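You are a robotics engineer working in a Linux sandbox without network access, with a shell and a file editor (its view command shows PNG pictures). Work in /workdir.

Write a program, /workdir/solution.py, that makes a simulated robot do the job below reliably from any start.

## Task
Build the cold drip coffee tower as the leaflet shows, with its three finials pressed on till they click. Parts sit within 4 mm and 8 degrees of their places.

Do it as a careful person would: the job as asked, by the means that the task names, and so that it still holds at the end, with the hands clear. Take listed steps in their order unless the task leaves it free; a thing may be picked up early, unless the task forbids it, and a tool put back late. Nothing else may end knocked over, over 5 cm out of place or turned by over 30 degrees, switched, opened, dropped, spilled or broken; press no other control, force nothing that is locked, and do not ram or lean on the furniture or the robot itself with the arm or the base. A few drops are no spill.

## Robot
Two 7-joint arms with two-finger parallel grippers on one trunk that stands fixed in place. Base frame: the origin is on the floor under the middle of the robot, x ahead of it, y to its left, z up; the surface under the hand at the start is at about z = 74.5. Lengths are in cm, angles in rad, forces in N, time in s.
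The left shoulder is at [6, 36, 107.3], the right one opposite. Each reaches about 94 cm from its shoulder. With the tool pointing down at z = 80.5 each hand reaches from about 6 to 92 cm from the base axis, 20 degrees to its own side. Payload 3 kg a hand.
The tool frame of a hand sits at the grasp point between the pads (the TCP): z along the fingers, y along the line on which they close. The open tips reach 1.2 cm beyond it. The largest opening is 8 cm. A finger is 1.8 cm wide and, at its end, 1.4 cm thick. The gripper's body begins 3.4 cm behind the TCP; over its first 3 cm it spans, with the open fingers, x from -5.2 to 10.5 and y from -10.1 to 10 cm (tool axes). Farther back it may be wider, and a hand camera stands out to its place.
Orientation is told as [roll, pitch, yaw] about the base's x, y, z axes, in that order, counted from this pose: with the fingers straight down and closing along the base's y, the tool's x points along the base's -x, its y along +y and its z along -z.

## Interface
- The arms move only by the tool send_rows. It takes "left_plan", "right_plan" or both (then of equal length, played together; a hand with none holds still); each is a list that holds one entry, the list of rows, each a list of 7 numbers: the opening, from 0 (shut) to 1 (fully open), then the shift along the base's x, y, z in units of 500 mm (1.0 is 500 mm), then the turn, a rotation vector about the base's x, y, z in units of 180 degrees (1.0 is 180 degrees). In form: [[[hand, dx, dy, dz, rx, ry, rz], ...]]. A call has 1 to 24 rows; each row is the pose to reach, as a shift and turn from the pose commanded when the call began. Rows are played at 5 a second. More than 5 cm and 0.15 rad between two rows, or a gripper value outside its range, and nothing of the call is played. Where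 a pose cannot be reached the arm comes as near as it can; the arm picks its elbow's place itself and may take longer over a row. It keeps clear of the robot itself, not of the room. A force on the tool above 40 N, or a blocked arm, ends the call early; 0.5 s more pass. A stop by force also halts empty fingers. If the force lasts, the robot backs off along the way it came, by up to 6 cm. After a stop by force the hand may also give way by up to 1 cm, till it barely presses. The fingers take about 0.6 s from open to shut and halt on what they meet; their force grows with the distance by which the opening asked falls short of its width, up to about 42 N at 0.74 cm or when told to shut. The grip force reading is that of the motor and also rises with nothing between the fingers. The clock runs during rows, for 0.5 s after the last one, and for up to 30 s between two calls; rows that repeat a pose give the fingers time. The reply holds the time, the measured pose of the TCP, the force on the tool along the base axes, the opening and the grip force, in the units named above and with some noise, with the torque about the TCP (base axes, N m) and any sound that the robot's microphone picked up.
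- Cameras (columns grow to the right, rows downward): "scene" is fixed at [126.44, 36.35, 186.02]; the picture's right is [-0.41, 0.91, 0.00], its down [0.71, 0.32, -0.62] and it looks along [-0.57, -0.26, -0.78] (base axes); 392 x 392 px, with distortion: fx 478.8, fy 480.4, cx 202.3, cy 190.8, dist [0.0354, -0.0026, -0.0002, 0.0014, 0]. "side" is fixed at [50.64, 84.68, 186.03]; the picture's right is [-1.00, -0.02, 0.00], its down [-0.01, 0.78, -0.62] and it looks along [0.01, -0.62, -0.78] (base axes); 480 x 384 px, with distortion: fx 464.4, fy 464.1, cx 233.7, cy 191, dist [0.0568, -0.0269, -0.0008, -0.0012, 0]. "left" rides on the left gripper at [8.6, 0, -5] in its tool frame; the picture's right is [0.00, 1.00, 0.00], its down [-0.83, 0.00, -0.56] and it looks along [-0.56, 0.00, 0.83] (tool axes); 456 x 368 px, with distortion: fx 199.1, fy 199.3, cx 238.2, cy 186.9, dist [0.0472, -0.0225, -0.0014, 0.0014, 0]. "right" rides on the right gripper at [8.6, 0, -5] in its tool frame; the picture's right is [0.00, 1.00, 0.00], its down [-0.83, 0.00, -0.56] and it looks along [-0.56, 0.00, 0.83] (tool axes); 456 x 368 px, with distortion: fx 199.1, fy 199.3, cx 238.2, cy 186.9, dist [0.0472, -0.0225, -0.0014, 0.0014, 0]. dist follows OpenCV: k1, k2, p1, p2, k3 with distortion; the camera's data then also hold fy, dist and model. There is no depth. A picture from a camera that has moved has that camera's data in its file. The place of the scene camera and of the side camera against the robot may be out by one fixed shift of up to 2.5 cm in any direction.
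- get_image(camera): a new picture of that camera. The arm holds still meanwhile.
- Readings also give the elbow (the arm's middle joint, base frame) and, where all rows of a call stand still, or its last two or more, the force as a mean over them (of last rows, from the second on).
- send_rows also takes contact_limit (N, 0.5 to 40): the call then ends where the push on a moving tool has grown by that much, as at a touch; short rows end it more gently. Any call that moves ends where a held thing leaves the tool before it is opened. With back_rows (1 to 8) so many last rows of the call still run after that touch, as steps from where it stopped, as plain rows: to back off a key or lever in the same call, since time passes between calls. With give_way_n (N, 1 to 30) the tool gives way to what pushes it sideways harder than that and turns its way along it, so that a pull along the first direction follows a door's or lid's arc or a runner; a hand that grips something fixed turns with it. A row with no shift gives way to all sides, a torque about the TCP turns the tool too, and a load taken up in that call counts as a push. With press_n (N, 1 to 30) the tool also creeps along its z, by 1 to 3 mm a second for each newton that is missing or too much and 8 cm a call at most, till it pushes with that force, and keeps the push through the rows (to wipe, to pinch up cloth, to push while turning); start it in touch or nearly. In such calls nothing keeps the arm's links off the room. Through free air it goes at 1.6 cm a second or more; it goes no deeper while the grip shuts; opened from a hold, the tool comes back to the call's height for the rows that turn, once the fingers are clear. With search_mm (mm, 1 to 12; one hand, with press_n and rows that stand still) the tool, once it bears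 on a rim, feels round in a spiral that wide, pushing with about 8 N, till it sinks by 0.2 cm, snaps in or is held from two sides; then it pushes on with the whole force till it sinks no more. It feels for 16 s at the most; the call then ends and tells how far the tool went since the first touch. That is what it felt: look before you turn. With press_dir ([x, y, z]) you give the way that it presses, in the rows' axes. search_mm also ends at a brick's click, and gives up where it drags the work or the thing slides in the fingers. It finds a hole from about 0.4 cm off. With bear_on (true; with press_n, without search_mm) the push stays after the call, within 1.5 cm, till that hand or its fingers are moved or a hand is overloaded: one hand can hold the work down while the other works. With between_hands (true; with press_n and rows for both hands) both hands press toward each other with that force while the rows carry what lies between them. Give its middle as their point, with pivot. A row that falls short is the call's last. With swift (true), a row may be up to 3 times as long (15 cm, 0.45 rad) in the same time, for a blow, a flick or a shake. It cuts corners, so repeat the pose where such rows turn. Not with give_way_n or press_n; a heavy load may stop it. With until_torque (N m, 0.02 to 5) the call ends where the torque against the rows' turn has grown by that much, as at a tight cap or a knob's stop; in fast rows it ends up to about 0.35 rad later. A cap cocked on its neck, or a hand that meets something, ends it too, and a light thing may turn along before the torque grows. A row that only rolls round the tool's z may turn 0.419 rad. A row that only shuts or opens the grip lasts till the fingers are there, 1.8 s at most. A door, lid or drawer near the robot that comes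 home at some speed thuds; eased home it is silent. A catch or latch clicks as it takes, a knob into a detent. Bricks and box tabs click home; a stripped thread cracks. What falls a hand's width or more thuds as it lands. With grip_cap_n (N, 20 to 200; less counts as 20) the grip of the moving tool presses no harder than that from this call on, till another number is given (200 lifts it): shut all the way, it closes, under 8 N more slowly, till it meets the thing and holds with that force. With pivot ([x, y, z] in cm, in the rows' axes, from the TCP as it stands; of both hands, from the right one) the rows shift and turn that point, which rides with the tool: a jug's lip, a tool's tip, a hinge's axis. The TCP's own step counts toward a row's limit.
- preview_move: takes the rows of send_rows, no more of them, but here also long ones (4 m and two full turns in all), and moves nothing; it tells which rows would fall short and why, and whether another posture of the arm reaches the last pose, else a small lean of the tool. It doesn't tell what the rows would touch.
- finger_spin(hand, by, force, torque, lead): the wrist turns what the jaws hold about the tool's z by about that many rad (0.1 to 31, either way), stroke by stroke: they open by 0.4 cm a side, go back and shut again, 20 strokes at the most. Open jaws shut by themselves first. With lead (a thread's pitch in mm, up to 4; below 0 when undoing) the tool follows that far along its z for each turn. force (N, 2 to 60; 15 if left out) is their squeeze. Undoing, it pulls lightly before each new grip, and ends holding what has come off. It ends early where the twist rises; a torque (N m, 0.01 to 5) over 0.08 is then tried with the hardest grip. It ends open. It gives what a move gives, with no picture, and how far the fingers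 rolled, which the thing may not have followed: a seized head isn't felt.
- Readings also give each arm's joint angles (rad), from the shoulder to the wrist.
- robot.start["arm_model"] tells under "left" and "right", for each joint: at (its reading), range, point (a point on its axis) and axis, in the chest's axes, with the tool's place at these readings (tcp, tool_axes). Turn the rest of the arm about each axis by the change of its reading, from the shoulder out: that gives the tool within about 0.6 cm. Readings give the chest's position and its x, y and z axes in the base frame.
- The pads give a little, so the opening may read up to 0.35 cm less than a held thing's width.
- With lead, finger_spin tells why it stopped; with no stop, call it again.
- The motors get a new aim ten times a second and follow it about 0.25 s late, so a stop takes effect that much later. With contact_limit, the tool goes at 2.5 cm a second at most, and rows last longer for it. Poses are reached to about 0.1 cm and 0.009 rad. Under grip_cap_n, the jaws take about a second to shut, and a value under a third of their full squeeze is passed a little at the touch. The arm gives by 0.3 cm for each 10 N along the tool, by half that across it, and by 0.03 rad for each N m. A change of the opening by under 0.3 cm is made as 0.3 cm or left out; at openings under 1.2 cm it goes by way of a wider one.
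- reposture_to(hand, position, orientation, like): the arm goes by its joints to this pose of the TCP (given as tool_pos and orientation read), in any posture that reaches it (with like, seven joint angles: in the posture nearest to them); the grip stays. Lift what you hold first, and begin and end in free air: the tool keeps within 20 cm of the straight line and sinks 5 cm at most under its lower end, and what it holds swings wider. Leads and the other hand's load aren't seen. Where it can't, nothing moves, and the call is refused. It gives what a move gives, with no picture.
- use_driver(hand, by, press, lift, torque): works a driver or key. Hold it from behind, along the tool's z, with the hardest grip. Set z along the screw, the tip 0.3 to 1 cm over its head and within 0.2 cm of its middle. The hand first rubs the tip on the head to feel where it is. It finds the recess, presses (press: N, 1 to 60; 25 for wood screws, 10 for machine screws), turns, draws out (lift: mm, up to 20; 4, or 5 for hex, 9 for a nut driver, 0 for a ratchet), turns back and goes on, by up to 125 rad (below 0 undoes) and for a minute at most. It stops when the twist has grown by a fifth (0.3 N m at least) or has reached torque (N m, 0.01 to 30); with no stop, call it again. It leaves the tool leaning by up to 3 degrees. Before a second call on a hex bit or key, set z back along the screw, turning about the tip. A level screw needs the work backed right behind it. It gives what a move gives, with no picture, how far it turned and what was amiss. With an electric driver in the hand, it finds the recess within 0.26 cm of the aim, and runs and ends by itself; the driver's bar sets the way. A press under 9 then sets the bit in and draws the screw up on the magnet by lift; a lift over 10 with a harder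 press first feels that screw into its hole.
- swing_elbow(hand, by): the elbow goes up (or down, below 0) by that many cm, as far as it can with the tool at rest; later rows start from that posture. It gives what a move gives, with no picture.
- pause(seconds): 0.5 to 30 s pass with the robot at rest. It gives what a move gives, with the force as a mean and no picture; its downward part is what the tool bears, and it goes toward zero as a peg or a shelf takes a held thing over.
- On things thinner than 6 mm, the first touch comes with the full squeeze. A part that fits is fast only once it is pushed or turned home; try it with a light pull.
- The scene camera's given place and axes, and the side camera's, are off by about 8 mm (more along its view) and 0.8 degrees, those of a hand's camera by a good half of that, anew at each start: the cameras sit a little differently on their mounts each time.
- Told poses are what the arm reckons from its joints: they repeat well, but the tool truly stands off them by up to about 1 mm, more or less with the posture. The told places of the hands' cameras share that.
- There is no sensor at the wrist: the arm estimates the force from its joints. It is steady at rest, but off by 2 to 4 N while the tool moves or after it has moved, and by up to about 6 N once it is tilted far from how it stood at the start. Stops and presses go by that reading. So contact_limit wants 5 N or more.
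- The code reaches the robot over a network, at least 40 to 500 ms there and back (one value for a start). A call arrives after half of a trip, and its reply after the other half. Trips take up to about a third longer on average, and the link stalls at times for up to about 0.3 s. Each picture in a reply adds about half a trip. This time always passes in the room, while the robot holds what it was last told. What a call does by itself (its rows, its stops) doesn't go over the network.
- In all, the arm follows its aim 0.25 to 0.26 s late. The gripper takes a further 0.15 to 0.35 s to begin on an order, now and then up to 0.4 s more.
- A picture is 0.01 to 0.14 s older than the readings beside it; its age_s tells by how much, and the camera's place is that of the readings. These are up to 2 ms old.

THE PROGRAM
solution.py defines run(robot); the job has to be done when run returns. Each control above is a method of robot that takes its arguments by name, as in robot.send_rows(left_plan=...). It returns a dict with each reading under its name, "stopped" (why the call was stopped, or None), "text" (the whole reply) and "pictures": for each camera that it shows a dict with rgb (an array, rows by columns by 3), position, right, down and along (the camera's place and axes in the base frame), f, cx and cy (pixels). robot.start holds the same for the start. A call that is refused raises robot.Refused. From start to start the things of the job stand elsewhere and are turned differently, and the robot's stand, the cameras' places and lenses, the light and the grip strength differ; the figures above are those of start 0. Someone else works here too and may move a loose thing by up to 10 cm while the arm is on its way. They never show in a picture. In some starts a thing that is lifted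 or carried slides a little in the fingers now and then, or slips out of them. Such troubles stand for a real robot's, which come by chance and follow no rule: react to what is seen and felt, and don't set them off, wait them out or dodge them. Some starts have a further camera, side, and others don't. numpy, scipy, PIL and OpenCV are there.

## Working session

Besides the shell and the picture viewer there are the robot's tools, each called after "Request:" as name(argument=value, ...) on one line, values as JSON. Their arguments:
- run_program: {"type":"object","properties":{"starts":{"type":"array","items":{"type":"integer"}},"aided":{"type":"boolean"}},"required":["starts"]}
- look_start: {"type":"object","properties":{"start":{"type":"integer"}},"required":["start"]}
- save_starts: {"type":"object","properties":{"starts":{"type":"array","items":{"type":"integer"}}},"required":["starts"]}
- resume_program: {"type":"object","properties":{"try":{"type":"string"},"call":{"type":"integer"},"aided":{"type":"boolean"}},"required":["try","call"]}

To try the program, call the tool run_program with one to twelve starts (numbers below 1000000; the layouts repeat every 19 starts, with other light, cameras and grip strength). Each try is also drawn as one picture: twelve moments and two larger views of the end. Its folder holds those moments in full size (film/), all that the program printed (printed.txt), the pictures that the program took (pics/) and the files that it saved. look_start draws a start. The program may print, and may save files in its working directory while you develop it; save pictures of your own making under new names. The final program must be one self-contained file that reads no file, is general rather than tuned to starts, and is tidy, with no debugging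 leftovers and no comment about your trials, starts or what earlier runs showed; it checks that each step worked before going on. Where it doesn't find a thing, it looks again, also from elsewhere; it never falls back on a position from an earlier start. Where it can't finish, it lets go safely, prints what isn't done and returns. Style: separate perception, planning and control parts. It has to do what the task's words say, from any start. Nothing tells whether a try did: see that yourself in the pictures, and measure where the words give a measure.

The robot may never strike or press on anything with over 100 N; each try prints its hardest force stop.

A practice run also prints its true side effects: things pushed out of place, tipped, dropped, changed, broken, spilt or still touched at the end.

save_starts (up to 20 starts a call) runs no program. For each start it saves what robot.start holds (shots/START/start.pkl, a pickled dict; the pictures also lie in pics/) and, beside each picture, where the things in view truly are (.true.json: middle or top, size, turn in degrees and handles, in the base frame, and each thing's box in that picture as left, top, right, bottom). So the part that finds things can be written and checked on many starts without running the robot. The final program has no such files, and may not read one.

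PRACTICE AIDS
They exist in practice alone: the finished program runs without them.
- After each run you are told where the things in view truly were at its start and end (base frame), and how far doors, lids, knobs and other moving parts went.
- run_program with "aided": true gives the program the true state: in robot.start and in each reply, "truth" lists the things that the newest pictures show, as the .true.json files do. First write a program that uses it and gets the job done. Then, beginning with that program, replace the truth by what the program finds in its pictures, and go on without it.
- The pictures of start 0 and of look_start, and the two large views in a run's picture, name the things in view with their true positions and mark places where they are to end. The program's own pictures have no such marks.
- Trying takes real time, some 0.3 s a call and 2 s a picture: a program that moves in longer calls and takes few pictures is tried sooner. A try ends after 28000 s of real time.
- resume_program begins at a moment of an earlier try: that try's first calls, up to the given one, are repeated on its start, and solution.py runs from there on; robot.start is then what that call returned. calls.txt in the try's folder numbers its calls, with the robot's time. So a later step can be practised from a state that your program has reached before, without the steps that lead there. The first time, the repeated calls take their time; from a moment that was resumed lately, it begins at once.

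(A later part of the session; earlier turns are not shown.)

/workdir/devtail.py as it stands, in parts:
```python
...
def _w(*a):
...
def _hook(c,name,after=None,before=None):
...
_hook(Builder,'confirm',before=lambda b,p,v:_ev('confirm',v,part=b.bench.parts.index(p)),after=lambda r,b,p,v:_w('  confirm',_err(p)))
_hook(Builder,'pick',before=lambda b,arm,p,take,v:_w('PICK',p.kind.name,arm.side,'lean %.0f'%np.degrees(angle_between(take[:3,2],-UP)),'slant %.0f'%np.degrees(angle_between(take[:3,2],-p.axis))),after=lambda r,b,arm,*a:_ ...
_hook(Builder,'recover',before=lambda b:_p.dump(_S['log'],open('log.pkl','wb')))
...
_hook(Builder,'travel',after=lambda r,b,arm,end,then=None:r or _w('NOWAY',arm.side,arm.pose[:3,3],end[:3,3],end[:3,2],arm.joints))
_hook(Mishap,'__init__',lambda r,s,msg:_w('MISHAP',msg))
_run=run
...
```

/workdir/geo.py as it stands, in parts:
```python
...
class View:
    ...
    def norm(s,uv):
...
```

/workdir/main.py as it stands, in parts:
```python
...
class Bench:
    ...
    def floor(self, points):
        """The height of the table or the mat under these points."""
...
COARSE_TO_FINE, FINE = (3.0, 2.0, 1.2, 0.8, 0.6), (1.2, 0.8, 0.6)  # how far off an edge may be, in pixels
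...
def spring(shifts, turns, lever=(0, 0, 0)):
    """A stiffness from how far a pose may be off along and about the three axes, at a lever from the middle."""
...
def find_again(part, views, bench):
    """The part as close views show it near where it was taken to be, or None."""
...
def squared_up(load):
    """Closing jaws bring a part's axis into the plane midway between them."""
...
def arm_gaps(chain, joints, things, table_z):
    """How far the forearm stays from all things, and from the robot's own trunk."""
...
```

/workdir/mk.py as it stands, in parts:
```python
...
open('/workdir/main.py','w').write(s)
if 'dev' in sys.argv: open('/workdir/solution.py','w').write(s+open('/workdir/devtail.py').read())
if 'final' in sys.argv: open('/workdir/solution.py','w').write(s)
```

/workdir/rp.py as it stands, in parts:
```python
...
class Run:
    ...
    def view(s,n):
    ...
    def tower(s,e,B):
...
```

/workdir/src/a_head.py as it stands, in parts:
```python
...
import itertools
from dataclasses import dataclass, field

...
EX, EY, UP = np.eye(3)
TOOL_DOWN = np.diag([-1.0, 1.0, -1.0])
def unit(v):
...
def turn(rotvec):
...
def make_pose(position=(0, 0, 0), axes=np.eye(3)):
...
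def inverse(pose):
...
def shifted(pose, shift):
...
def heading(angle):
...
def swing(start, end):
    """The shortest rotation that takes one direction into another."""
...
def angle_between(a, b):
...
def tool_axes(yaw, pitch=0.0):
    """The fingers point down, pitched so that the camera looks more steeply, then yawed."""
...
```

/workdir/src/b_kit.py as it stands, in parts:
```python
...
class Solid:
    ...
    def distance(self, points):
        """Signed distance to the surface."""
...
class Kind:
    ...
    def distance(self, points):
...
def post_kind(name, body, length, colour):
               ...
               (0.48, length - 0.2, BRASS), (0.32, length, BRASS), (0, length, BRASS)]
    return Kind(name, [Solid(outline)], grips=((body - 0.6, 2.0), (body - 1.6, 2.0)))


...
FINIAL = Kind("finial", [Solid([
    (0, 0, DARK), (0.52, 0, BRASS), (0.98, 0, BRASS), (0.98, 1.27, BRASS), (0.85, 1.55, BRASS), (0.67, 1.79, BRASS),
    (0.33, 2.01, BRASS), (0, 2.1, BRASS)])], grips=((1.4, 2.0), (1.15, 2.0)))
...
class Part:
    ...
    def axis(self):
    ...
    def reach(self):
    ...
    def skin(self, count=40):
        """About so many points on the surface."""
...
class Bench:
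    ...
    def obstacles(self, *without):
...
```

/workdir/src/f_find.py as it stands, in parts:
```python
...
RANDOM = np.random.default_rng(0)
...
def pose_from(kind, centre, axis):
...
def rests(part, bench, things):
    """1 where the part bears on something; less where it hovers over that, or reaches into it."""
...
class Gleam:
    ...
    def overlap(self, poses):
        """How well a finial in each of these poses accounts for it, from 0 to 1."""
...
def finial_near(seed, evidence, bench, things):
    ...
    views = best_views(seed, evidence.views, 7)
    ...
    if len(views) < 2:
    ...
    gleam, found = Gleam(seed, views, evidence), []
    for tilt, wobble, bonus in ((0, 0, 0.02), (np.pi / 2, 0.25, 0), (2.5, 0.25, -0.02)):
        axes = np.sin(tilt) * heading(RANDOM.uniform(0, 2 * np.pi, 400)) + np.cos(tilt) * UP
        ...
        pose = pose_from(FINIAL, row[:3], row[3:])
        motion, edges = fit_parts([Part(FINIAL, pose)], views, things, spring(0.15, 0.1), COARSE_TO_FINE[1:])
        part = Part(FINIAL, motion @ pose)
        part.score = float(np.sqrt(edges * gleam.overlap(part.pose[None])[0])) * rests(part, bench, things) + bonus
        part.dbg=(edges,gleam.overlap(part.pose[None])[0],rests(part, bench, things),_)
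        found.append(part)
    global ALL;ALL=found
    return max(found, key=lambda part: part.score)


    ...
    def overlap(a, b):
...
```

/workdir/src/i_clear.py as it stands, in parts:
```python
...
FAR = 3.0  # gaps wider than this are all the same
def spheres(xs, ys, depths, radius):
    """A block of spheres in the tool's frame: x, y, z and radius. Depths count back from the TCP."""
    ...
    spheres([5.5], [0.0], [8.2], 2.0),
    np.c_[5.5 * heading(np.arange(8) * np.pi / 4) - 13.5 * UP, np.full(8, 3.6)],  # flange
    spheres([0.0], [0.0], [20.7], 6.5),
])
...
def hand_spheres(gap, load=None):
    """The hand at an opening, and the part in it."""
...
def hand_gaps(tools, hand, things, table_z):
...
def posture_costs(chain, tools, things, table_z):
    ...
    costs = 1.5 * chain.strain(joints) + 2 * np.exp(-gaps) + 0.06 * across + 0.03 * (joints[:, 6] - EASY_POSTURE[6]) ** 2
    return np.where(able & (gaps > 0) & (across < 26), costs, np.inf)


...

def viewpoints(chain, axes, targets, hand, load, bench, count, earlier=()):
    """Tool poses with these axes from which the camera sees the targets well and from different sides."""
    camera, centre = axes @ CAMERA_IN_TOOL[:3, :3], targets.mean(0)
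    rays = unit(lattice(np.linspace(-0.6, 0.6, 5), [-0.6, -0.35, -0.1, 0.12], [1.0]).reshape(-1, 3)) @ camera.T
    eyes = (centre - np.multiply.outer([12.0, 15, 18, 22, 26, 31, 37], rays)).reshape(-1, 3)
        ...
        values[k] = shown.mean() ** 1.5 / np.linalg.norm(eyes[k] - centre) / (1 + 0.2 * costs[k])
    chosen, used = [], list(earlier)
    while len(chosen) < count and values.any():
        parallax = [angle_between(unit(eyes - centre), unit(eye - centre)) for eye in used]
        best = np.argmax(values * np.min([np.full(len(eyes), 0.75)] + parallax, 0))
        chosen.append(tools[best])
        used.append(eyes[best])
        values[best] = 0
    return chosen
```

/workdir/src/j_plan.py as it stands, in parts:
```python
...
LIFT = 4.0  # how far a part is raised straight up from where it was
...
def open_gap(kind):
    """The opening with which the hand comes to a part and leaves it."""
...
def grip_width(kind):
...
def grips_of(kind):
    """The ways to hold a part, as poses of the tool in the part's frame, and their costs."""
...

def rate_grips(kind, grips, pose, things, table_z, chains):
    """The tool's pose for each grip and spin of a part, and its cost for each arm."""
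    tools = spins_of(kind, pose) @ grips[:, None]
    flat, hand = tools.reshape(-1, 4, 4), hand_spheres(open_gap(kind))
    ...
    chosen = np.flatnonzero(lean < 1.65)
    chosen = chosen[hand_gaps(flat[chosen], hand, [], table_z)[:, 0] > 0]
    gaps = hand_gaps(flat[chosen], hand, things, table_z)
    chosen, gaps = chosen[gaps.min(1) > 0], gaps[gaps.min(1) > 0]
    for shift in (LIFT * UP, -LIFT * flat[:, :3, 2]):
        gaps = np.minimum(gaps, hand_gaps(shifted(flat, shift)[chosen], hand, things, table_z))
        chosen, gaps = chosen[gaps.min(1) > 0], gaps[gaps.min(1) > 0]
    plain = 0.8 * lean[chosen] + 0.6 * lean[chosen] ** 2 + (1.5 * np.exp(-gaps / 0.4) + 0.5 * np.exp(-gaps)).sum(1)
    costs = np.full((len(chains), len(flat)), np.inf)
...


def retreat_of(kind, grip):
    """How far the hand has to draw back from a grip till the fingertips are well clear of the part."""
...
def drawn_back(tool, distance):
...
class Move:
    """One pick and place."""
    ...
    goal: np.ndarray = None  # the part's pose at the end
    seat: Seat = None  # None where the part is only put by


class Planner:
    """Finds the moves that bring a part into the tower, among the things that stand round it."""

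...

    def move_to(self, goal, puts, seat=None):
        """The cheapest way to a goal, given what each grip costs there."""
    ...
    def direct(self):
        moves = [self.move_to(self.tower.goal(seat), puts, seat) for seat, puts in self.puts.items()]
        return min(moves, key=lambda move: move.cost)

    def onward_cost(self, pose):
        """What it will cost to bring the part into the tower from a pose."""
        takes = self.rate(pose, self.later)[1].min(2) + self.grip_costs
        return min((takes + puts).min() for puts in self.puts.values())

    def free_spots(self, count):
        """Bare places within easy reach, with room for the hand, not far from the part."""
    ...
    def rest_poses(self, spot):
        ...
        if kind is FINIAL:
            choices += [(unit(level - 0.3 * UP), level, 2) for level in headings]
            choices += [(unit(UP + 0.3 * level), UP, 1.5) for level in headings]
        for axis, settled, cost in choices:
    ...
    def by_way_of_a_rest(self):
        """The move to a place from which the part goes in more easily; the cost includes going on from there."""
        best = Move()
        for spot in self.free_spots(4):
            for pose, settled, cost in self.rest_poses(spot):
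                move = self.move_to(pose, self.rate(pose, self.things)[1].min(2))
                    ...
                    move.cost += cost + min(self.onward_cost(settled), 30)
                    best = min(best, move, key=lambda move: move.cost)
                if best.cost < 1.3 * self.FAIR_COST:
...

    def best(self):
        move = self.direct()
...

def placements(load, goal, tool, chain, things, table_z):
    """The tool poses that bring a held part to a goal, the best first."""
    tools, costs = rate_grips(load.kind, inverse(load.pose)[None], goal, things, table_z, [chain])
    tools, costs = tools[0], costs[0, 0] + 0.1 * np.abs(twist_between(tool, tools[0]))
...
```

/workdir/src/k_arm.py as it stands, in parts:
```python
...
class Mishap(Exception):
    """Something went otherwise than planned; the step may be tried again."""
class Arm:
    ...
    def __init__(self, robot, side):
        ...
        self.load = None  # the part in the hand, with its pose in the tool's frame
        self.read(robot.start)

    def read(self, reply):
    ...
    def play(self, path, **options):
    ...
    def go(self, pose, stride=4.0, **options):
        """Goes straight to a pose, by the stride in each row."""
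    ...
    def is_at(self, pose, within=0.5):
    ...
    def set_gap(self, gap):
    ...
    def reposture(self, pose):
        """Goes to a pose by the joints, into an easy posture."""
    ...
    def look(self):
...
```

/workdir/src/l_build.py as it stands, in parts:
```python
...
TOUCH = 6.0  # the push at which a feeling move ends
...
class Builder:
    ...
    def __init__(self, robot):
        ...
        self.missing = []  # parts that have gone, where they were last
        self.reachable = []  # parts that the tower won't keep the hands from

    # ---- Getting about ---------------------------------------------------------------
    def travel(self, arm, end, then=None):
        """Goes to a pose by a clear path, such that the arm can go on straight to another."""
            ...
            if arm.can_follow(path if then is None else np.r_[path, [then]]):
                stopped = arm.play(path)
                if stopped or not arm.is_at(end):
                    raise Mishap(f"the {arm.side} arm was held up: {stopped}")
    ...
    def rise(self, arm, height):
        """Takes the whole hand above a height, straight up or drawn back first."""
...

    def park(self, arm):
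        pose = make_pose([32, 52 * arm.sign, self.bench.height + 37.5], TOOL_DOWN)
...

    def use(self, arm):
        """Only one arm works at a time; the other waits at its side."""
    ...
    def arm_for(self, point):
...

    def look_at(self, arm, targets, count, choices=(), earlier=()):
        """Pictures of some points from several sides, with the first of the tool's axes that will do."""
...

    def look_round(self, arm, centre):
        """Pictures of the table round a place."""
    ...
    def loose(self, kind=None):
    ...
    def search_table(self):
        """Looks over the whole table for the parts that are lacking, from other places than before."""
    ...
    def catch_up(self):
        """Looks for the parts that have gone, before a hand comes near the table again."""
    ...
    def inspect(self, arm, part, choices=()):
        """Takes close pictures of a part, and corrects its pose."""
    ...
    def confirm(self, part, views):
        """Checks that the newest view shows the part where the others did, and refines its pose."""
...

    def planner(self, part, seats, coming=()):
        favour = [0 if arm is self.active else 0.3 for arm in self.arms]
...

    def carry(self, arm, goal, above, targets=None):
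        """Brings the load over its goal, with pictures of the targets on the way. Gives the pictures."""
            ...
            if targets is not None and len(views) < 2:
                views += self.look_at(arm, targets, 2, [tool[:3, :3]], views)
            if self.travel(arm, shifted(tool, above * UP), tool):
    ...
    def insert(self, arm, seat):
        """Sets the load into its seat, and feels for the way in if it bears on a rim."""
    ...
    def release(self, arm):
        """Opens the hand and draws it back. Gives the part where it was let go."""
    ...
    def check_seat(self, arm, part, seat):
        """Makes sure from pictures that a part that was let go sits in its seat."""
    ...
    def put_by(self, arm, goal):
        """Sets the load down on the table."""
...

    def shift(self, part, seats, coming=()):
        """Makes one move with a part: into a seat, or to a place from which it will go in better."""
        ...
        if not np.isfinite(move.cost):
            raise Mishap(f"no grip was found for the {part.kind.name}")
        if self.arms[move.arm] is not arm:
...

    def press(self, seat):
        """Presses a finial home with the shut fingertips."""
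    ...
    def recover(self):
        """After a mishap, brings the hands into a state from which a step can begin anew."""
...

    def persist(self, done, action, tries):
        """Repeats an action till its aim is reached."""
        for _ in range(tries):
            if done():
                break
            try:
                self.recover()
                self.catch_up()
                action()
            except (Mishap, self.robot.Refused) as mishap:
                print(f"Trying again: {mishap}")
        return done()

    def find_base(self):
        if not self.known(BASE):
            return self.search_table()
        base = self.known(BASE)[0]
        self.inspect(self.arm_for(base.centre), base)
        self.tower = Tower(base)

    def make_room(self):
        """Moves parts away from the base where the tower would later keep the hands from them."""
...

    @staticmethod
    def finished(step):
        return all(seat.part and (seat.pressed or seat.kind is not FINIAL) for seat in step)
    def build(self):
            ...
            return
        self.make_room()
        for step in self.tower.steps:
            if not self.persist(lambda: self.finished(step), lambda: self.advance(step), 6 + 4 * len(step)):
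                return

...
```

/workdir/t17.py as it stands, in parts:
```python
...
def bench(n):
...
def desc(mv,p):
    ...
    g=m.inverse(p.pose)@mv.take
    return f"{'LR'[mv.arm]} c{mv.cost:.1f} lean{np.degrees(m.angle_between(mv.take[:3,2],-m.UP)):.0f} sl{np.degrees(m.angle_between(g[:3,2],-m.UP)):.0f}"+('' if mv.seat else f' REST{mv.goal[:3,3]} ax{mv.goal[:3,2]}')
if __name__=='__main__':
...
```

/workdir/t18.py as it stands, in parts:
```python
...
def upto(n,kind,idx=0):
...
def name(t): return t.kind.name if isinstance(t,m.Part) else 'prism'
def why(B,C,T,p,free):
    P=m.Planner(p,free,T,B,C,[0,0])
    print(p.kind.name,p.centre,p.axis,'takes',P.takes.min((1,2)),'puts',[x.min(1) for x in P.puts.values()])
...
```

```bash
cd /workdir && python - <<'E'
def edit(f,*pairs):
    s=open(f).read()
    for a,b in pairs:
        assert s.count(a)==1,(f,s.count(a),a)
        s=s.replace(a,b)
    open(f,'w').write(s)
def between(f,a,b,new):
    s=open(f).read(); i=s.index(a); j=s.index(b,i) if b else len(s)
    open(f,'w').write(s[:i]+new+s[j:])
edit('src/f_find.py',
("((0, 0, 0.02), (np.pi / 2, 0.25, 0), (2.5, 0.25, -0.02))","((0, 0, -0.02), (np.pi / 2, 0.25, 0), (2.5, 0.25, -0.02))"),
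("spring(0.15, 0.1), COARSE_TO_FINE[1:])","spring(0.15, 0.4 * wobble + 0.002), COARSE_TO_FINE[1:])"),
("        part.dbg=(edges,gleam.overlap(part.pose[None])[0],rests(part, bench, things),_)\n",""),
("    global ALL;ALL=found\n",""))
edit('src/b_kit.py',("grips=((body - 0.6, 2.0), (body - 1.6, 2.0))","grips=((body - 0.6, 2.0), (body - 1.6, 2.0), (body / 2, 2.0))"))
edit('src/i_clear.py',
("    np.c_[5.5 * heading(np.arange(8) * np.pi / 4) - 13.5 * UP, np.full(8, 3.6)],  # flange\n","    spheres([0.0], [0.0], [12.5, 15.5], 5.0),  # flange\n    spheres([0.0], [-5.5, 5.5], [13.0], 4.3),\n"),
("(across < 26)","(across < 22)"),
('''def viewpoints(chain, axes, targets, hand, load, bench, count, earlier=()):
    """Tool poses with these axes from which the camera sees the targets well and from different sides."""
''','''def viewpoints(chain, axes, targets, hand, load, bench, count, earlier=()):
    """Tool poses with these axes from which the camera sees the targets well and from different sides,
    and what they are worth together."""
'''),
('''    chosen, used = [], list(earlier)
''','''    chosen, used, worth = [], list(earlier), 0.0
'''),
('''        best = np.argmax(values * np.min([np.full(len(eyes), 0.75)] + parallax, 0))
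        chosen.append(tools[best])
        used.append(eyes[best])
        values[best] = 0
    return chosen
''','''        gains = values * np.min([np.full(len(eyes), 0.75)] + parallax, 0)
        best = np.argmax(gains)
        chosen.append(tools[best])
        used.append(eyes[best])
        values[best], worth = 0, worth + gains[best]
    return chosen, worth
'''))
edit('src/j_plan.py',
('''def rate_grips(kind, grips, pose, things, table_z, chains):
    """The tool's pose for each grip and spin of a part, and its cost for each arm."""
''','''def rate_grips(kind, grips, pose, things, table_z, chains, slack):
    """The tool's pose for each grip and spin of a part, and its cost for each arm.

    The hand's model is generous; it may reach into things by the slack.
    """
'''),
("[:, 0] > 0]\n","[:, 0] > -slack]\n"),
('''    gaps = hand_gaps(flat[chosen], hand, things, table_z)
    chosen, gaps = chosen[gaps.min(1) > 0], gaps[gaps.min(1) > 0]
    for shift in (LIFT * UP, -LIFT * flat[:, :3, 2]):
        gaps = np.minimum(gaps, hand_gaps(shifted(flat, shift)[chosen], hand, things, table_z))
        chosen, gaps = chosen[gaps.min(1) > 0], gaps[gaps.min(1) > 0]
''','''    gaps = FAR
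    for shift in (0 * UP, LIFT * UP, -LIFT * flat[:, :3, 2]):
        gaps = np.minimum(gaps, hand_gaps(shifted(flat, shift)[chosen], hand, things, table_z))
        chosen, gaps = chosen[gaps.min(1) > -slack], gaps[gaps.min(1) > -slack]
'''),
("goal, things, table_z, [chain])","goal, things, table_z, [chain], 0.5)"),
('''    seat: Seat = None  # None where the part is only put by
''','''    seat: Seat = None  # None where the part is only put by
    as_ball: bool = False  # a finial taken like an upright one, however it lies
'''))
between('src/j_plan.py','class Planner:','    def move_to(','''def upright(part):
    return Part(part.kind, pose_from(part.kind, part.centre, UP))


class Planner:
    """Finds the moves that bring a part into the tower, among the things that stand round it."""

    FAIR_COST = 9.0

    def __init__(self, part, seats, tower, bench, chains, favour, slack, later=None):
        """The favour is a cost for each arm. Later is what will stand there when the part goes in."""
        self.part, self.tower, self.bench, self.chains, self.slack = part, tower, bench, chains, slack
        self.things = bench.obstacles(part)
        self.later = later or self.things
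        self.grips, self.grip_costs = grips_of(part.kind)
        self.favour = self.grip_costs[:, None] + np.asarray(favour)[:, None, None]
        self.tools, self.takes = self.rate(part.pose, self.things)
        self.takes = self.takes + self.favour
        self.puts = {seat: self.rate(tower.goal(seat), self.later)[1].min(2) for seat in seats}

    def rate(self, pose, things):
        return rate_grips(self.part.kind, self.grips, pose, things, self.bench.height, self.chains, self.slack)

''')
edit('src/j_plan.py',
("        return min(moves, key=lambda move: move.cost)\n","        return cheapest(Move(), *moves)\n"),
("        return min((takes + puts).min() for puts in self.puts.values())\n","        return min([(takes + puts).min() for puts in self.puts.values()], default=0)\n"),
('''def upright(part):''','''def cheapest(*moves):
    return min(moves, key=lambda move: move.cost)


def upright(part):'''),
("            choices += [(unit(level - 0.3 * UP), level, 2) for level in headings]\n","            choices += [(unit(level - dip * UP), level, 2 + dip) for dip in (0.3, 1.2) for level in headings]\n"),
("best = min(best, move, key=lambda move: move.cost)","best = cheapest(best, move)"),
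("        for spot in self.free_spots(4):\n","        for spot in self.free_spots(4 * np.isfinite(self.takes).any()):\n"))
between('src/j_plan.py','    def best(self):','def placements(','''    def as_ball(self):
        """A finial is round enough to be brought into the open by any grip, best along or across its axis."""
        tools, takes = self.rate(upright(self.part).pose, self.things)
        askew = np.sin(2 * angle_between(tools[..., :3, 1], self.part.axis)) ** 2
        shallow = (tools[..., :3, 3] - self.part.centre)[..., 2] > 0.85
        takes, moves = takes + self.favour + 2 * askew + 3 * shallow, [Move()]
        for spot in self.free_spots(3):
            goal = make_pose(spot)
            totals = takes + self.rate(goal, self.things)[1].min(2)[..., None] + self.FAIR_COST + 2
            arm, grip, spin = np.unravel_index(np.argmin(totals), totals.shape)
            moves.append(Move(totals[arm, grip, spin], arm, tools[grip, spin], goal, as_ball=True))
        return cheapest(*moves)

    def aside(self):
        """The best move that only puts the part by."""
        move = self.by_way_of_a_rest()
        cramped = self.part.kind is FINIAL and self.takes.min() > 4
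        return cheapest(move, self.as_ball()) if cramped else move

    def best(self):
        move = self.direct()
        return move if move.cost < self.FAIR_COST else cheapest(move, self.aside())


''')
edit('src/k_arm.py',("        self.read(robot.start)\n","        self.trail = []  # the paths by which it came\n        self.read(robot.start)\n"))
edit('src/l_build.py',
("        self.reachable = []  # parts that the tower won't keep the hands from\n","        self.reachable = {}  # parts that the tower won't keep the hands from, and where they were then\n        self.failures = 0  # in a row\n"),
("                stopped = arm.play(path)\n","                arm.trail.append(np.r_[[arm.pose], path])\n                stopped = arm.play(path)\n"))
between('src/l_build.py','    def park(self','    def use(self','''    def retrace(self, arm):
        """Goes back along the last path, if that is still clear."""
        path = arm.trail.pop() if arm.trail else None
        if path is None or not arm.is_at(path[-1], 1.0):
            return False
        gaps = hand_gaps(path, hand_spheres(arm.gap, arm.load), self.bench.obstacles(), self.bench.height)
        return bool((gaps >= np.minimum(gaps[-1], 0.3)).all()) and not arm.play(path[::-1])

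    def park(self, arm):
        pose = make_pose([33, 57 * arm.sign, self.bench.height + 37.5], TOOL_DOWN)
        while not arm.is_at(pose) and not self.travel(arm, pose):
            if not self.retrace(arm):
                if not self.rise(arm, self.bench.height + 44):
                    raise Mishap(f"the {arm.side} arm finds no way back")
                arm.reposture(shifted(pose, 10 * UP))
                arm.go(pose)
                break
        if np.abs(arm.joints - arm.chain.reach(pose[None])[0][0]).max() > 0.6:
            arm.reposture(pose)

''')
between('src/l_build.py','    def look_at(self','    def look_round(','''    def look_at(self, arm, targets, count, choices=(), earlier=(), others=True):
        """Pictures of some points from several sides. The choices are the tool's axes to prefer."""
        hand, views = hand_spheres(arm.gap, arm.load), []
        yaws = np.array([0, 1.2, -1.2, 2.2, -2.2]) + RANDOM.uniform(-0.4, 0.4) * bool(self.failures)
        choices = [*choices, *[tool_axes(yaw) for yaw in yaws if not arm.load]]

        def plan(axes):
            eyes = [view.eye for view in [*earlier, *views]]
            return viewpoints(arm.chain, axes, targets, hand, arm.load, self.bench, count - len(views), eyes)

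        worths = [plan(axes)[1] * (1.4 if k == 0 else 1) for k, axes in enumerate(choices)] if others else [0]
        for k in np.argsort(worths)[::-1]:
            views += [arm.look() for tool in plan(choices[k])[0][::-1] if self.travel(arm, tool)]
            if len(views) == count:
                break
        return views

''')
between('src/l_build.py','    def planner(self','    def carry(self','''    def planner(self, part, seats, later=None, change=0.3, bench=None):
        """The change is the cost of taking the other arm."""
        favour = [0 if arm is self.active else change for arm in self.arms]
        return Planner(part, seats, self.tower, bench or self.bench, [arm.chain for arm in self.arms], favour,
                       min(0.1 * self.failures, 0.3), later)

    def approach(self, arm, part, move, views):
        """Brings the open hand in front of a part, and adds a picture from there to the views.
        Tells whether the part is turned as the move supposes."""
        retreat = retreat_of(part.kind, inverse(part.pose) @ move.take)
        arm.set_gap(min(open_gap(part.kind), arm.opening * arm.WIDEST))
        if not self.travel(arm, drawn_back(move.take, retreat), move.take):
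            raise Mishap(f"the {arm.side} arm finds no way to the {part.kind.name}")
        arm.set_gap(open_gap(part.kind))
        views.append(arm.look())
        before = Part(part.kind, part.pose)
        self.confirm(part, views)
        if part.kind is not FINIAL:
            move.take = part.pose @ inverse(before.pose) @ move.take
            return True
        part.pose = (find_again(part, views, self.bench) or part).pose
        move.take = shifted(move.take, part.centre - before.centre)
        return move.as_ball or angle_between(part.axis, before.axis) < 0.35

    def pick(self, arm, part, move, views):
        kind, front = part.kind, drawn_back(move.take, retreat_of(part.kind, inverse(part.pose) @ move.take))
        try:
            if not arm.is_at(front, 0.15):
                arm.go(front)
            arm.go(move.take, 0.45, contact_limit=TOUCH + 1)
            if not arm.is_at(move.take, 0.3):
                raise Mishap(f"the fingers met something at the {kind.name}")
            views.append(arm.look())
            self.confirm(part, views)
            arm.set_gap(0)
            if abs(arm.gap - grip_width(kind) + 0.1) > 0.45 + 0.3 * move.as_ball:
                raise Mishap(f"the fingers closed to {arm.gap} cm on the {kind.name}")
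        except Mishap:
            arm.set_gap(open_gap(kind))
            arm.go(front, 1.5)
            raise
        arm.load = squared_up(Part(kind, inverse(views[-1].tool) @ (upright(part) if move.as_ball else part).pose))
        self.bench.parts.remove(part)
        arm.go(shifted(arm.pose, LIFT * UP), 1.0)

''')
edit('src/l_build.py',
("self.look_at(arm, targets, 2, [tool[:3, :3]], views)","self.look_at(arm, targets, 2, [tool[:3, :3]], views, others=False)"))
between('src/l_build.py','    def shift(self','    def press(self','''    def shift(self, part, seats, later=None):
        """Makes one move with a part: into a seat, or by. With what will stand there later, only by."""
        rough = self.planner(part, seats, later).direct()
        if np.isfinite(rough.cost):
            arm, choices = self.use(self.arms[rough.arm]), [swing(rough.take[:3, 2], -UP) @ rough.take[:3, :3]]
        else:
            arm, choices = self.arm_for(part.centre), []
        views, change = self.inspect(arm, part, choices), 0.3
        for _ in range(4):
            planner = self.planner(part, seats, later, change)
            move = planner.aside() if later else planner.best()
            if not np.isfinite(move.cost):
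                raise Mishap(f"no grip was found for the {part.kind.name}", part)
            if self.arms[move.arm] is not arm:
                arm, change = self.use(self.arms[move.arm]), 10.0
                views = self.inspect(arm, part)
            elif self.approach(arm, part, move, views):
                break
        else:
            raise Mishap(f"it is not plain how the {part.kind.name} lies")
        self.pick(arm, part, move, views)
        if move.seat:
            self.insert(arm, move.seat)
            self.check_seat(arm, self.release(arm), move.seat)
        else:
            self.put_by(arm, move.goal)

    def blocker_of(self, part):
        """A loose part that can be put by, where such parts are what keeps the hands from this one."""
        near = [other for other in self.loose() if other is not part and other.distance(part.skin()).min() < 12]
        cleared = replace(self.bench, parts=[other for other in self.bench.parts if other not in near])
        if np.isfinite(self.planner(part, []).takes).any() or not np.isfinite(self.planner(part, [], bench=cleared).takes).any():
            return None
        near.sort(key=lambda other: other.distance(part.skin()).min())
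        return next((other for other in near if np.isfinite(self.planner(other, []).aside().cost)), None)

''')
edit('src/l_build.py',('''f"no grip was found for the {part.kind.name}", part)''','''f"no grip was found for the {part.kind.name}")'''))
edit('src/a_head.py',("dataclass, field","dataclass, field, replace"))
between('src/l_build.py','    def persist(self','    def find_base(','''    def persist(self, done, action, tries):
        """Repeats an action till its aim is reached."""
        for _ in range(tries):
            if done():
                break
            try:
                self.recover()
                self.catch_up()
                if self.failures > 1:
                    self.park(self.active)
                action()
                self.failures = 0
            except (Mishap, self.robot.Refused) as mishap:
                print(f"Trying again: {mishap}")
                self.failures += 1
        return done()

''')
between('src/l_build.py','    def make_room(self','    @staticmethod\n    def finished','''    def crowding(self):
        """The loose parts near the base of which it isn't known whether they can be reached in their turn."""
        return [part for part in self.loose() if self.tower.distance(part.centre) < 22
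                and np.linalg.norm(part.centre - self.reachable.get(part, np.inf)) > 1]

    def make_room(self):
        """Moves a part away from the base if the tower would later keep the hands from it."""
        for part in self.crowding()[:1]:
            steps = [step for step in self.tower.steps if not self.finished(step)]
            before = list(itertools.takewhile(lambda step: step[0].kind is not part.kind, steps))
            coming = [Part(seat.kind, self.tower.goal(seat)) for seat in itertools.chain(*before)]
            if coming and len(before) < len(steps):
                if part.kind is FINIAL:
                    self.inspect(self.arm_for(part.centre), part)
                used = [other for step in before for other in self.loose(step[0].kind)]
                later, seats = self.bench.obstacles(part, *used) + coming, steps[len(before)]
                planner = self.planner(part, seats, later)
                if planner.onward_cost(part.pose) > planner.FAIR_COST + 2 and np.isfinite(planner.aside().cost):
                    self.shift(part, seats, later)
            self.reachable[part] = part.centre

    def advance(self, step):
        """Does the next thing towards finishing a step."""
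        kind, free = step[0].kind, [seat for seat in step if not seat.part]
        unpressed = [seat for seat in step if seat.part and kind is FINIAL and not seat.pressed]
        here = self.active.pose[:3, 3]
        parts = sorted(self.loose(kind), key=lambda part: (round(part.axis[2]), np.linalg.norm(part.centre - here)))
        if unpressed:
            self.press(unpressed[0])
        elif parts:
            part = parts[self.failures // 2 % len(parts)]
            blocker = self.blocker_of(part) if self.failures else None
            self.shift(*((blocker, []) if blocker else (part, free)))
        else:
            self.search_table()

''')
edit('src/l_build.py',('''        self.make_room()
        for step in self.tower.steps:
''','''        for step in self.tower.steps:
            self.persist(lambda: not self.crowding(), self.make_room, len(self.crowding()) + 4)
'''))
edit('devtail.py',
("""_hook(Builder,'pick',before=lambda b,arm,p,take,v:_w('PICK',p.kind.name,arm.side,'lean %.0f'%np.degrees(angle_between(take[:3,2],-UP)),'slant %.0f'%np.degrees(angle_between(take[:3,2],-p.axis)))""",
"""_hook(Builder,'pick',before=lambda b,arm,p,mv,v:_w('PICK',p.kind.name,arm.side,'c%.1f'%mv.cost,'ball' if mv.as_ball else 'seat' if mv.seat else 'rest','lean %.0f'%np.degrees(angle_between(mv.take[:3,2],-UP)),'slant %.0f'%np.degrees(angle_between(mv.take[:3,2],-p.axis)))"""),
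("_hook(Mishap,","_hook(Builder,'retrace',after=lambda r,b,arm:_w('RETRACE',r))\n_hook(Mishap,"))
edit('t17.py',("m.Planner(p,free,T,B,C,[0,0])","m.Planner(p,free,T,B,C,[0,0],0)"),("+('' if mv.seat","+' BALL'*mv.as_ball+('' if mv.seat"))
edit('t18.py',("m.Planner(p,free,T,B,C,[0,0])","m.Planner(p,free,T,B,C,[0,0],0)"))
E
cp /dev/null ed.py; cat > ed.py <<'E'
def edit(f,*pairs):
    s=open(f).read()
    for a,b in pairs:
        assert s.count(a)==1,(f,s.count(a),a)
        s=s.replace(a,b)
    open(f,'w').write(s)
def between(f,a,b,new):
    s=open(f).read(); i=s.index(a); j=s.index(b,i) if b else len(s)
    open(f,'w').write(s[:i]+new+s[j:])
E
python mk.py; rm -f cache/b*.pkl; export OMP_NUM_THREADS=1; (python t17.py 1 3 5 8 2 6 > o1.txt 2>&1 & python t17.py 9 10 14 15 16 18 > o2.txt 2>&1; wait; cat o1.txt o2.txt)
```

```text
deck 4; short post 127; long post 127; carafe 47; grounds glass 68; flask 55; filter stone 102; lid 39; finial 144; 
start 1 655
   grounds glass [69.53 56.2  77.26] [-0.11  0.99 -0.03] L c4.6 lean47 sl45 0.3s
start 3 611
   grounds glass [75.06 42.2  77.22] [0.89 0.07 0.45] L c4.1 lean3 sl60 0.3s
   finial [ 52.84 -13.72  75.36] [-0.21  0.97 -0.14] R c17.3 lean7 sl105 REST[ 59.   -52.05  75.48] ax[0. 1. 0.] 3.3s
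   flask [ 82.14 -38.05  77.33] [ 1.    0.02 -0.02] R c10.2 lean14 sl105 REST[ 53.05 -51.    77.5 ] ax[1. 0. 0.] 0.3s
start 5 656
   grounds glass [76.96 43.69 77.39] [ 0.55 -0.83 -0.02] L c10.2 lean1 sl90 REST[49.55 60.   77.3 ] ax[1. 0. 0.] 0.7s
   finial [56.85 -3.66 75.68] [ 0.28  0.96 -0.02] R c17.6 lean14 sl105 REST[ 42.   -43.05  75.48] ax[0. 1. 0.] 4.2s
   finial [ 37.09 -11.69  75.42] [-0.95 -0.3   0.07] R c17.2 lean0 sl86 BALL REST[ 74.  -42.   74.5] ax[0. 0. 1.] 1.0s
start 8 626
   deck [35.8  37.45 77.15] [-0.  0.  1.] L c5.3 lean0 sl0 0.0s
   grounds glass [58.66 38.13 77.77] [0.73 0.14 0.67] L c3.3 lean25 sl30 0.4s
   deck [ 34.76 -28.87  77.05] [-0.  0.  1.] R c5.3 lean0 sl0 0.0s
   finial [36.09 -6.58 76.34] [0. 0. 1.] NONE 1.7s
   finial [ 29.19 -10.79  76.54] [0. 0. 1.] R c5.3 lean0 sl0 0.8s
start 2 599
   grounds glass [82.66 30.73 77.38] [ 0.76 -0.65 -0.02] L c9.1 lean1 sl90 REST[56.55 51.   77.3 ] ax[1. 0. 0.] 0.4s
   finial [ 59.71 -14.41  75.53] [0. 0. 1.] R c9.7 lean30 sl30 5.5s
start 6 558
   grounds glass [69.65 59.97 77.26] [ 0.29  0.96 -0.04] L c5.2 lean32 sl60 0.4s
   long post [68.   -7.99 82.47] [0. 0. 1.] R c2.2 lean0 sl0 2.1s
   finial [45.78 -1.41 75.2 ] [-0.77 -0.64  0.01] L c9.2 lean0 sl90 4.1s
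   flask [ 81.59 -20.28  77.44] [0.99 0.15 0.  ] R c10.8 lean15 sl105 REST[ 51.05 -42.    77.5 ] ax[1. 0. 0.] 0.4s
deck 4; short post 127; long post 127; carafe 47; grounds glass 68; flask 55; filter stone 102; lid 39; finial 144; 
start 9 682
   grounds glass [60.8  28.17 77.32] [ 0.35 -0.94 -0.01] L c10.1 lean0 sl90 REST[58.55 51.   77.3 ] ax[1. 0. 0.] 0.5s
   deck [ 37.45 -32.    77.  ] [-0. -0.  1.] R c5.2 lean0 sl0 0.0s
   finial [ 39.59 -17.2   76.51] [0. 0. 1.] R c5.7 lean0 sl0 1.1s
   flask [ 47.94 -25.26  78.73] [-0.28  0.93  0.23] R c4.6 lean17 sl60 0.3s
start 10 675
   finial [ 47.51 -13.14  75.39] [-0.38  0.92 -0.07] NONE 1.6s
   flask [ 72.17 -41.76  77.41] [ 0.96 -0.3   0.  ] R c5.2 lean15 sl75 0.3s
start 14 647
   finial [53.51 -9.46 75.46] [0. 0. 1.] NONE 1.5s
   flask [ 71.06 -28.39  77.4 ] [0.96 0.28 0.01] R c11.4 lean22 sl105 REST[ 61.79 -51.21  77.5 ] ax[0.71 0.71 0.  ] 0.5s
start 15 636
   grounds glass [60.77 55.45 77.8 ] [-0.25  0.69  0.68] L c3.0 lean47 sl0 0.5s
   long post [62.94 -7.98 82.47] [0. 0. 1.] R c2.2 lean0 sl0 2.0s
   finial [58.42 -3.06 75.36] [0.17 0.98 0.01] NONE 2.0s
start 16 686
   grounds glass [77.11 46.94 77.79] [0.71 0.11 0.69] L c3.3 lean1 sl45 0.5s
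start 18 575
   finial [45.84  5.02 75.21] [ 0.06 -1.    0.02] R c22.2 lean15 sl75 BALL REST[ 57.  -37.   74.5] ax[0. 0. 1.] 1.5s
   finial [35.83  1.09 75.37] [ 1.   -0.01  0.09] L c7.3 lean10 sl75 0.7s
   flask [ 75.79 -28.68  77.48] [ 0.91 -0.41  0.02] R c6.6 lean14 sl75 0.2s
```

```bash
cd /workdir && cat > t24.py <<'E'
from t18 import *
n=int(sys.argv[1]);B,C,T,p,free=upto(n,m.FINIAL,0)
for q in [q for q in B.parts if q.kind is m.FINIAL and q is not p]: B.parts.remove(q)
c=T.foot.part.centre;print(n,c)
for r in(9.85,10.5,11.5,13):
    s=''
    for a in range(0,360,45):
        xy=c+r*m.heading(np.radians(a));xy[2]=B.floor(xy)+.98
        ax=m.heading(np.radians(a+90.));p.pose=m.pose_from(m.FINIAL,xy,ax)
        for sl in(0,.3):
            mv=m.Planner(p,free,T,B,C,[0,0],sl).as_ball()
            if np.isfinite(mv.cost):break
        s+=f' {a}:'+('----' if not np.isfinite(mv.cost) else f"{'LR'[mv.arm]}{mv.cost:.0f}/{np.degrees(m.angle_between(mv.take[:3,2],-m.UP)):.0f}"+'*'*(sl>0))
    print(r,s,flush=True)
E
export OMP_NUM_THREADS=1; (python t24.py 3 > o1.txt 2>&1 & python t24.py 8 > o2.txt 2>&1; wait; cat o1.txt o2.txt)
```

```text
3 [58.86 -1.2  76.05]
9.85  0:---- 45:---- 90:---- 135:---- 180:---- 225:---- 270:---- 315:----
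10.5  0:---- 45:---- 90:---- 135:L28/30 180:L25/30 225:---- 270:---- 315:----
11.5  0:---- 45:L21/45 90:L21/45 135:R23/45 180:R20/45 225:L24/30 270:---- 315:R22/45
13  0:---- 45:L19/45 90:L19/15 135:R18/15 180:R17/15 225:R18/15 270:---- 315:R20/45
8 [37.65  3.01 76.31]
9.85  0:---- 45:---- 90:---- 135:---- 180:---- 225:---- 270:---- 315:----
10.5  0:---- 45:---- 90:---- 135:---- 180:---- 225:---- 270:---- 315:----
11.5  0:L20/45 45:L21/45 90:L21/45 135:R22/45 180:R26/45* 225:L22/45 270:L24/45 315:R24/45*
13  0:L18/45 45:L19/45 90:L20/45 135:L21/45 180:L21/45 225:L20/45 270:---- 315:R22/45
```

```bash
cd /workdir && cat > t25.py <<'E'
from t18 import *
n=int(sys.argv[1]);B,C,T,p,free=upto(n,m.FINIAL,0)
for q in [q for q in B.parts if q.kind is m.FINIAL and q is not p]: B.parts.remove(q)
c=T.foot.part.centre;th=B.obstacles(p);nm=['table']+[name(t) for t in th];hand=m.hand_spheres(4.)
for a in(90,135,180,225):
  xy=c+9.9*m.heading(np.radians(a));xy[2]=B.floor(xy)+.98
  for lean in(-30,-22,-15,-8,30,38,45,52,60):
    R=m.tool_axes(np.radians(a+(180 if lean<0 else 0)),np.radians(lean)); 
    t=m.make_pose(xy+.35*m.UP-.45*R[:,2],R); out=m.heading(np.radians(a))
    if -R[:,2]@out<0: R=m.tool_axes(np.radians(a+(180 if lean<0 else 0)),-np.radians(lean)); t=m.make_pose(xy+.35*m.UP-.45*R[:,2],R)
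    g=m.hand_gaps(np.array([t,m.shifted(t,4*m.UP)]),hand,th,B.height)
    print(a,lean,'cam out' if R[:,0]@out>0 else 'cam in',[(nm[i],float(round(g[0,i],1))) for i in np.argsort(g[0])[:3]],'lift',nm[g[1].argmin()],round(g[1].min(),1),[(bool(k.reach(t[None])[1][0]),float(round(m.arm_gaps(k,k.reach(t[None])[0],th,B.height)[0],1))) for k in C])
E
OMP_NUM_THREADS=1 python t25.py 3
```

```text
90 -30 cam out [('prism', -0.7), ('base', 0.2), ('table', 0.2)] lift deck 0.1 [(True, -3.1), (False, 2.8)]
90 -22 cam out [('base', 0.2), ('table', 0.3), ('prism', 0.9)] lift deck -0.9 [(True, -3.6), (False, 0.2)]
90 -15 cam out [('base', 0.2), ('table', 0.3), ('deck', 0.7)] lift deck -1.3 [(True, -2.4), (False, -1.8)]
90 -8 cam out [('deck', -0.7), ('deck', -0.0), ('short post', 0.3)] lift deck -1.8 [(True, -1.1), (False, -3.5)]
90 30 cam in [('deck', -1.9), ('short post', 0.1), ('base', 0.2)] lift deck 0.1 [(True, -3.1), (True, 1.2)]
90 38 cam in [('deck', -2.4), ('base', 0.1), ('table', 0.2)] lift deck 0.6 [(True, -0.6), (True, 3.0)]
90 45 cam in [('deck', -1.6), ('prism', -0.1), ('table', 0.1)] lift deck 1.0 [(True, 2.3), (False, 3.0)]
90 52 cam in [('prism', -0.9), ('deck', -0.2), ('table', 0.1)] lift deck 1.7 [(True, 3.0), (False, -7.0)]
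90 60 cam in [('prism', -1.9), ('table', -0.9), ('peg', 0.1)] lift prism 2.1 [(True, 3.0), (False, -7.9)]
135 -30 cam out [('prism', -0.7), ('base', 0.2), ('table', 0.2)] lift deck -0.0 [(True, 3.0), (False, 3.0)]
135 -22 cam out [('short post', -0.5), ('base', 0.2), ('table', 0.3)] lift deck -0.9 [(True, 3.0), (False, 2.0)]
135 -15 cam out [('short post', -1.3), ('base', 0.2), ('table', 0.3)] lift deck -1.4 [(True, 3.0), (True, 0.6)]
135 -8 cam out [('short post', -2.1), ('long post', -0.8), ('deck', -0.8)] lift short post -2.1 [(True, 3.0), (True, 0.0)]
135 30 cam in [('short post', -2.5), ('deck', -2.0), ('long post', -1.1)] lift long post -2.4 [(True, 3.0), (True, 3.0)]
135 38 cam in [('deck', -2.5), ('short post', -2.3), ('long post', -1.6)] lift long post -2.2 [(False, 3.0), (True, 3.0)]
135 45 cam in [('deck', -1.7), ('short post', -1.1), ('long post', -1.0)] lift long post -1.1 [(False, 2.9), (True, 3.0)]
135 52 cam in [('deck', -0.3), ('table', 0.1), ('base', 0.2)] lift long post 0.3 [(False, 2.3), (True, 3.0)]
135 60 cam in [('table', -0.9), ('prism', 0.2), ('base', 0.3)] lift long post 1.8 [(False, 0.7), (True, 3.0)]
180 -30 cam out [('base', 0.2), ('table', 0.2), ('deck', 1.8)] lift deck -0.1 [(False, 3.0), (False, 3.0)]
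180 -22 cam out [('base', 0.2), ('table', 0.3), ('deck', 1.2)] lift deck -1.1 [(True, 3.0), (True, 3.0)]
180 -15 cam out [('base', 0.2), ('table', 0.3), ('deck', 0.6)] lift deck -1.4 [(True, 3.0), (True, 3.0)]
180 -8 cam out [('deck', -0.9), ('deck', -0.5), ('base', 0.3)] lift deck -1.7 [(True, 3.0), (True, 3.0)]
180 30 cam in [('deck', -2.0), ('base', 0.2), ('table', 0.2)] lift deck 0.2 [(True, 3.0), (True, 2.7)]
180 38 cam in [('deck', -2.5), ('table', 0.2), ('base', 0.2)] lift deck 0.7 [(True, 3.0), (True, 3.0)]
180 45 cam in [('deck', -1.8), ('table', 0.1), ('base', 0.2)] lift deck 1.1 [(True, 3.0), (True, 3.0)]
180 52 cam in [('deck', -0.4), ('table', 0.1), ('base', 0.2)] lift deck 1.7 [(True, 3.0), (True, 3.0)]
180 60 cam in [('table', -0.9), ('base', 0.3), ('deck', 1.2)] lift deck 2.6 [(True, 3.0), (True, 3.0)]
225 -30 cam out [('prism', -0.7), ('base', 0.2), ('table', 0.2)] lift deck -0.1 [(False, 3.0), (True, 3.0)]
225 -22 cam out [('base', 0.2), ('short post', 0.2), ('table', 0.3)] lift deck -1.1 [(False, 2.0), (True, 3.0)]
225 -15 cam out [('short post', -0.6), ('base', 0.2), ('table', 0.3)] lift deck -1.4 [(True, 0.5), (True, 3.0)]
225 -8 cam out [('short post', -1.4), ('deck', -0.9), ('deck', -0.6)] lift deck -1.7 [(True, -0.2), (True, 3.0)]
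225 30 cam in [('deck', -2.0), ('short post', -1.4), ('long post', -0.8)] lift long post -1.4 [(True, 3.0), (True, 3.0)]
225 38 cam in [('deck', -2.5), ('short post', -0.9), ('long post', -0.7)] lift long post -1.0 [(True, 3.0), (False, 3.0)]
225 45 cam in [('deck', -1.8), ('prism', -0.1), ('short post', 0.0)] lift long post 0.0 [(True, 3.0), (False, 3.0)]
225 52 cam in [('prism', -0.9), ('deck', -0.4), ('table', 0.1)] lift long post 1.2 [(True, 3.0), (False, 2.5)]
225 60 cam in [('prism', -1.1), ('table', -0.9), ('base', 0.3)] lift prism 2.1 [(True, 3.0), (False, 0.9)]
```

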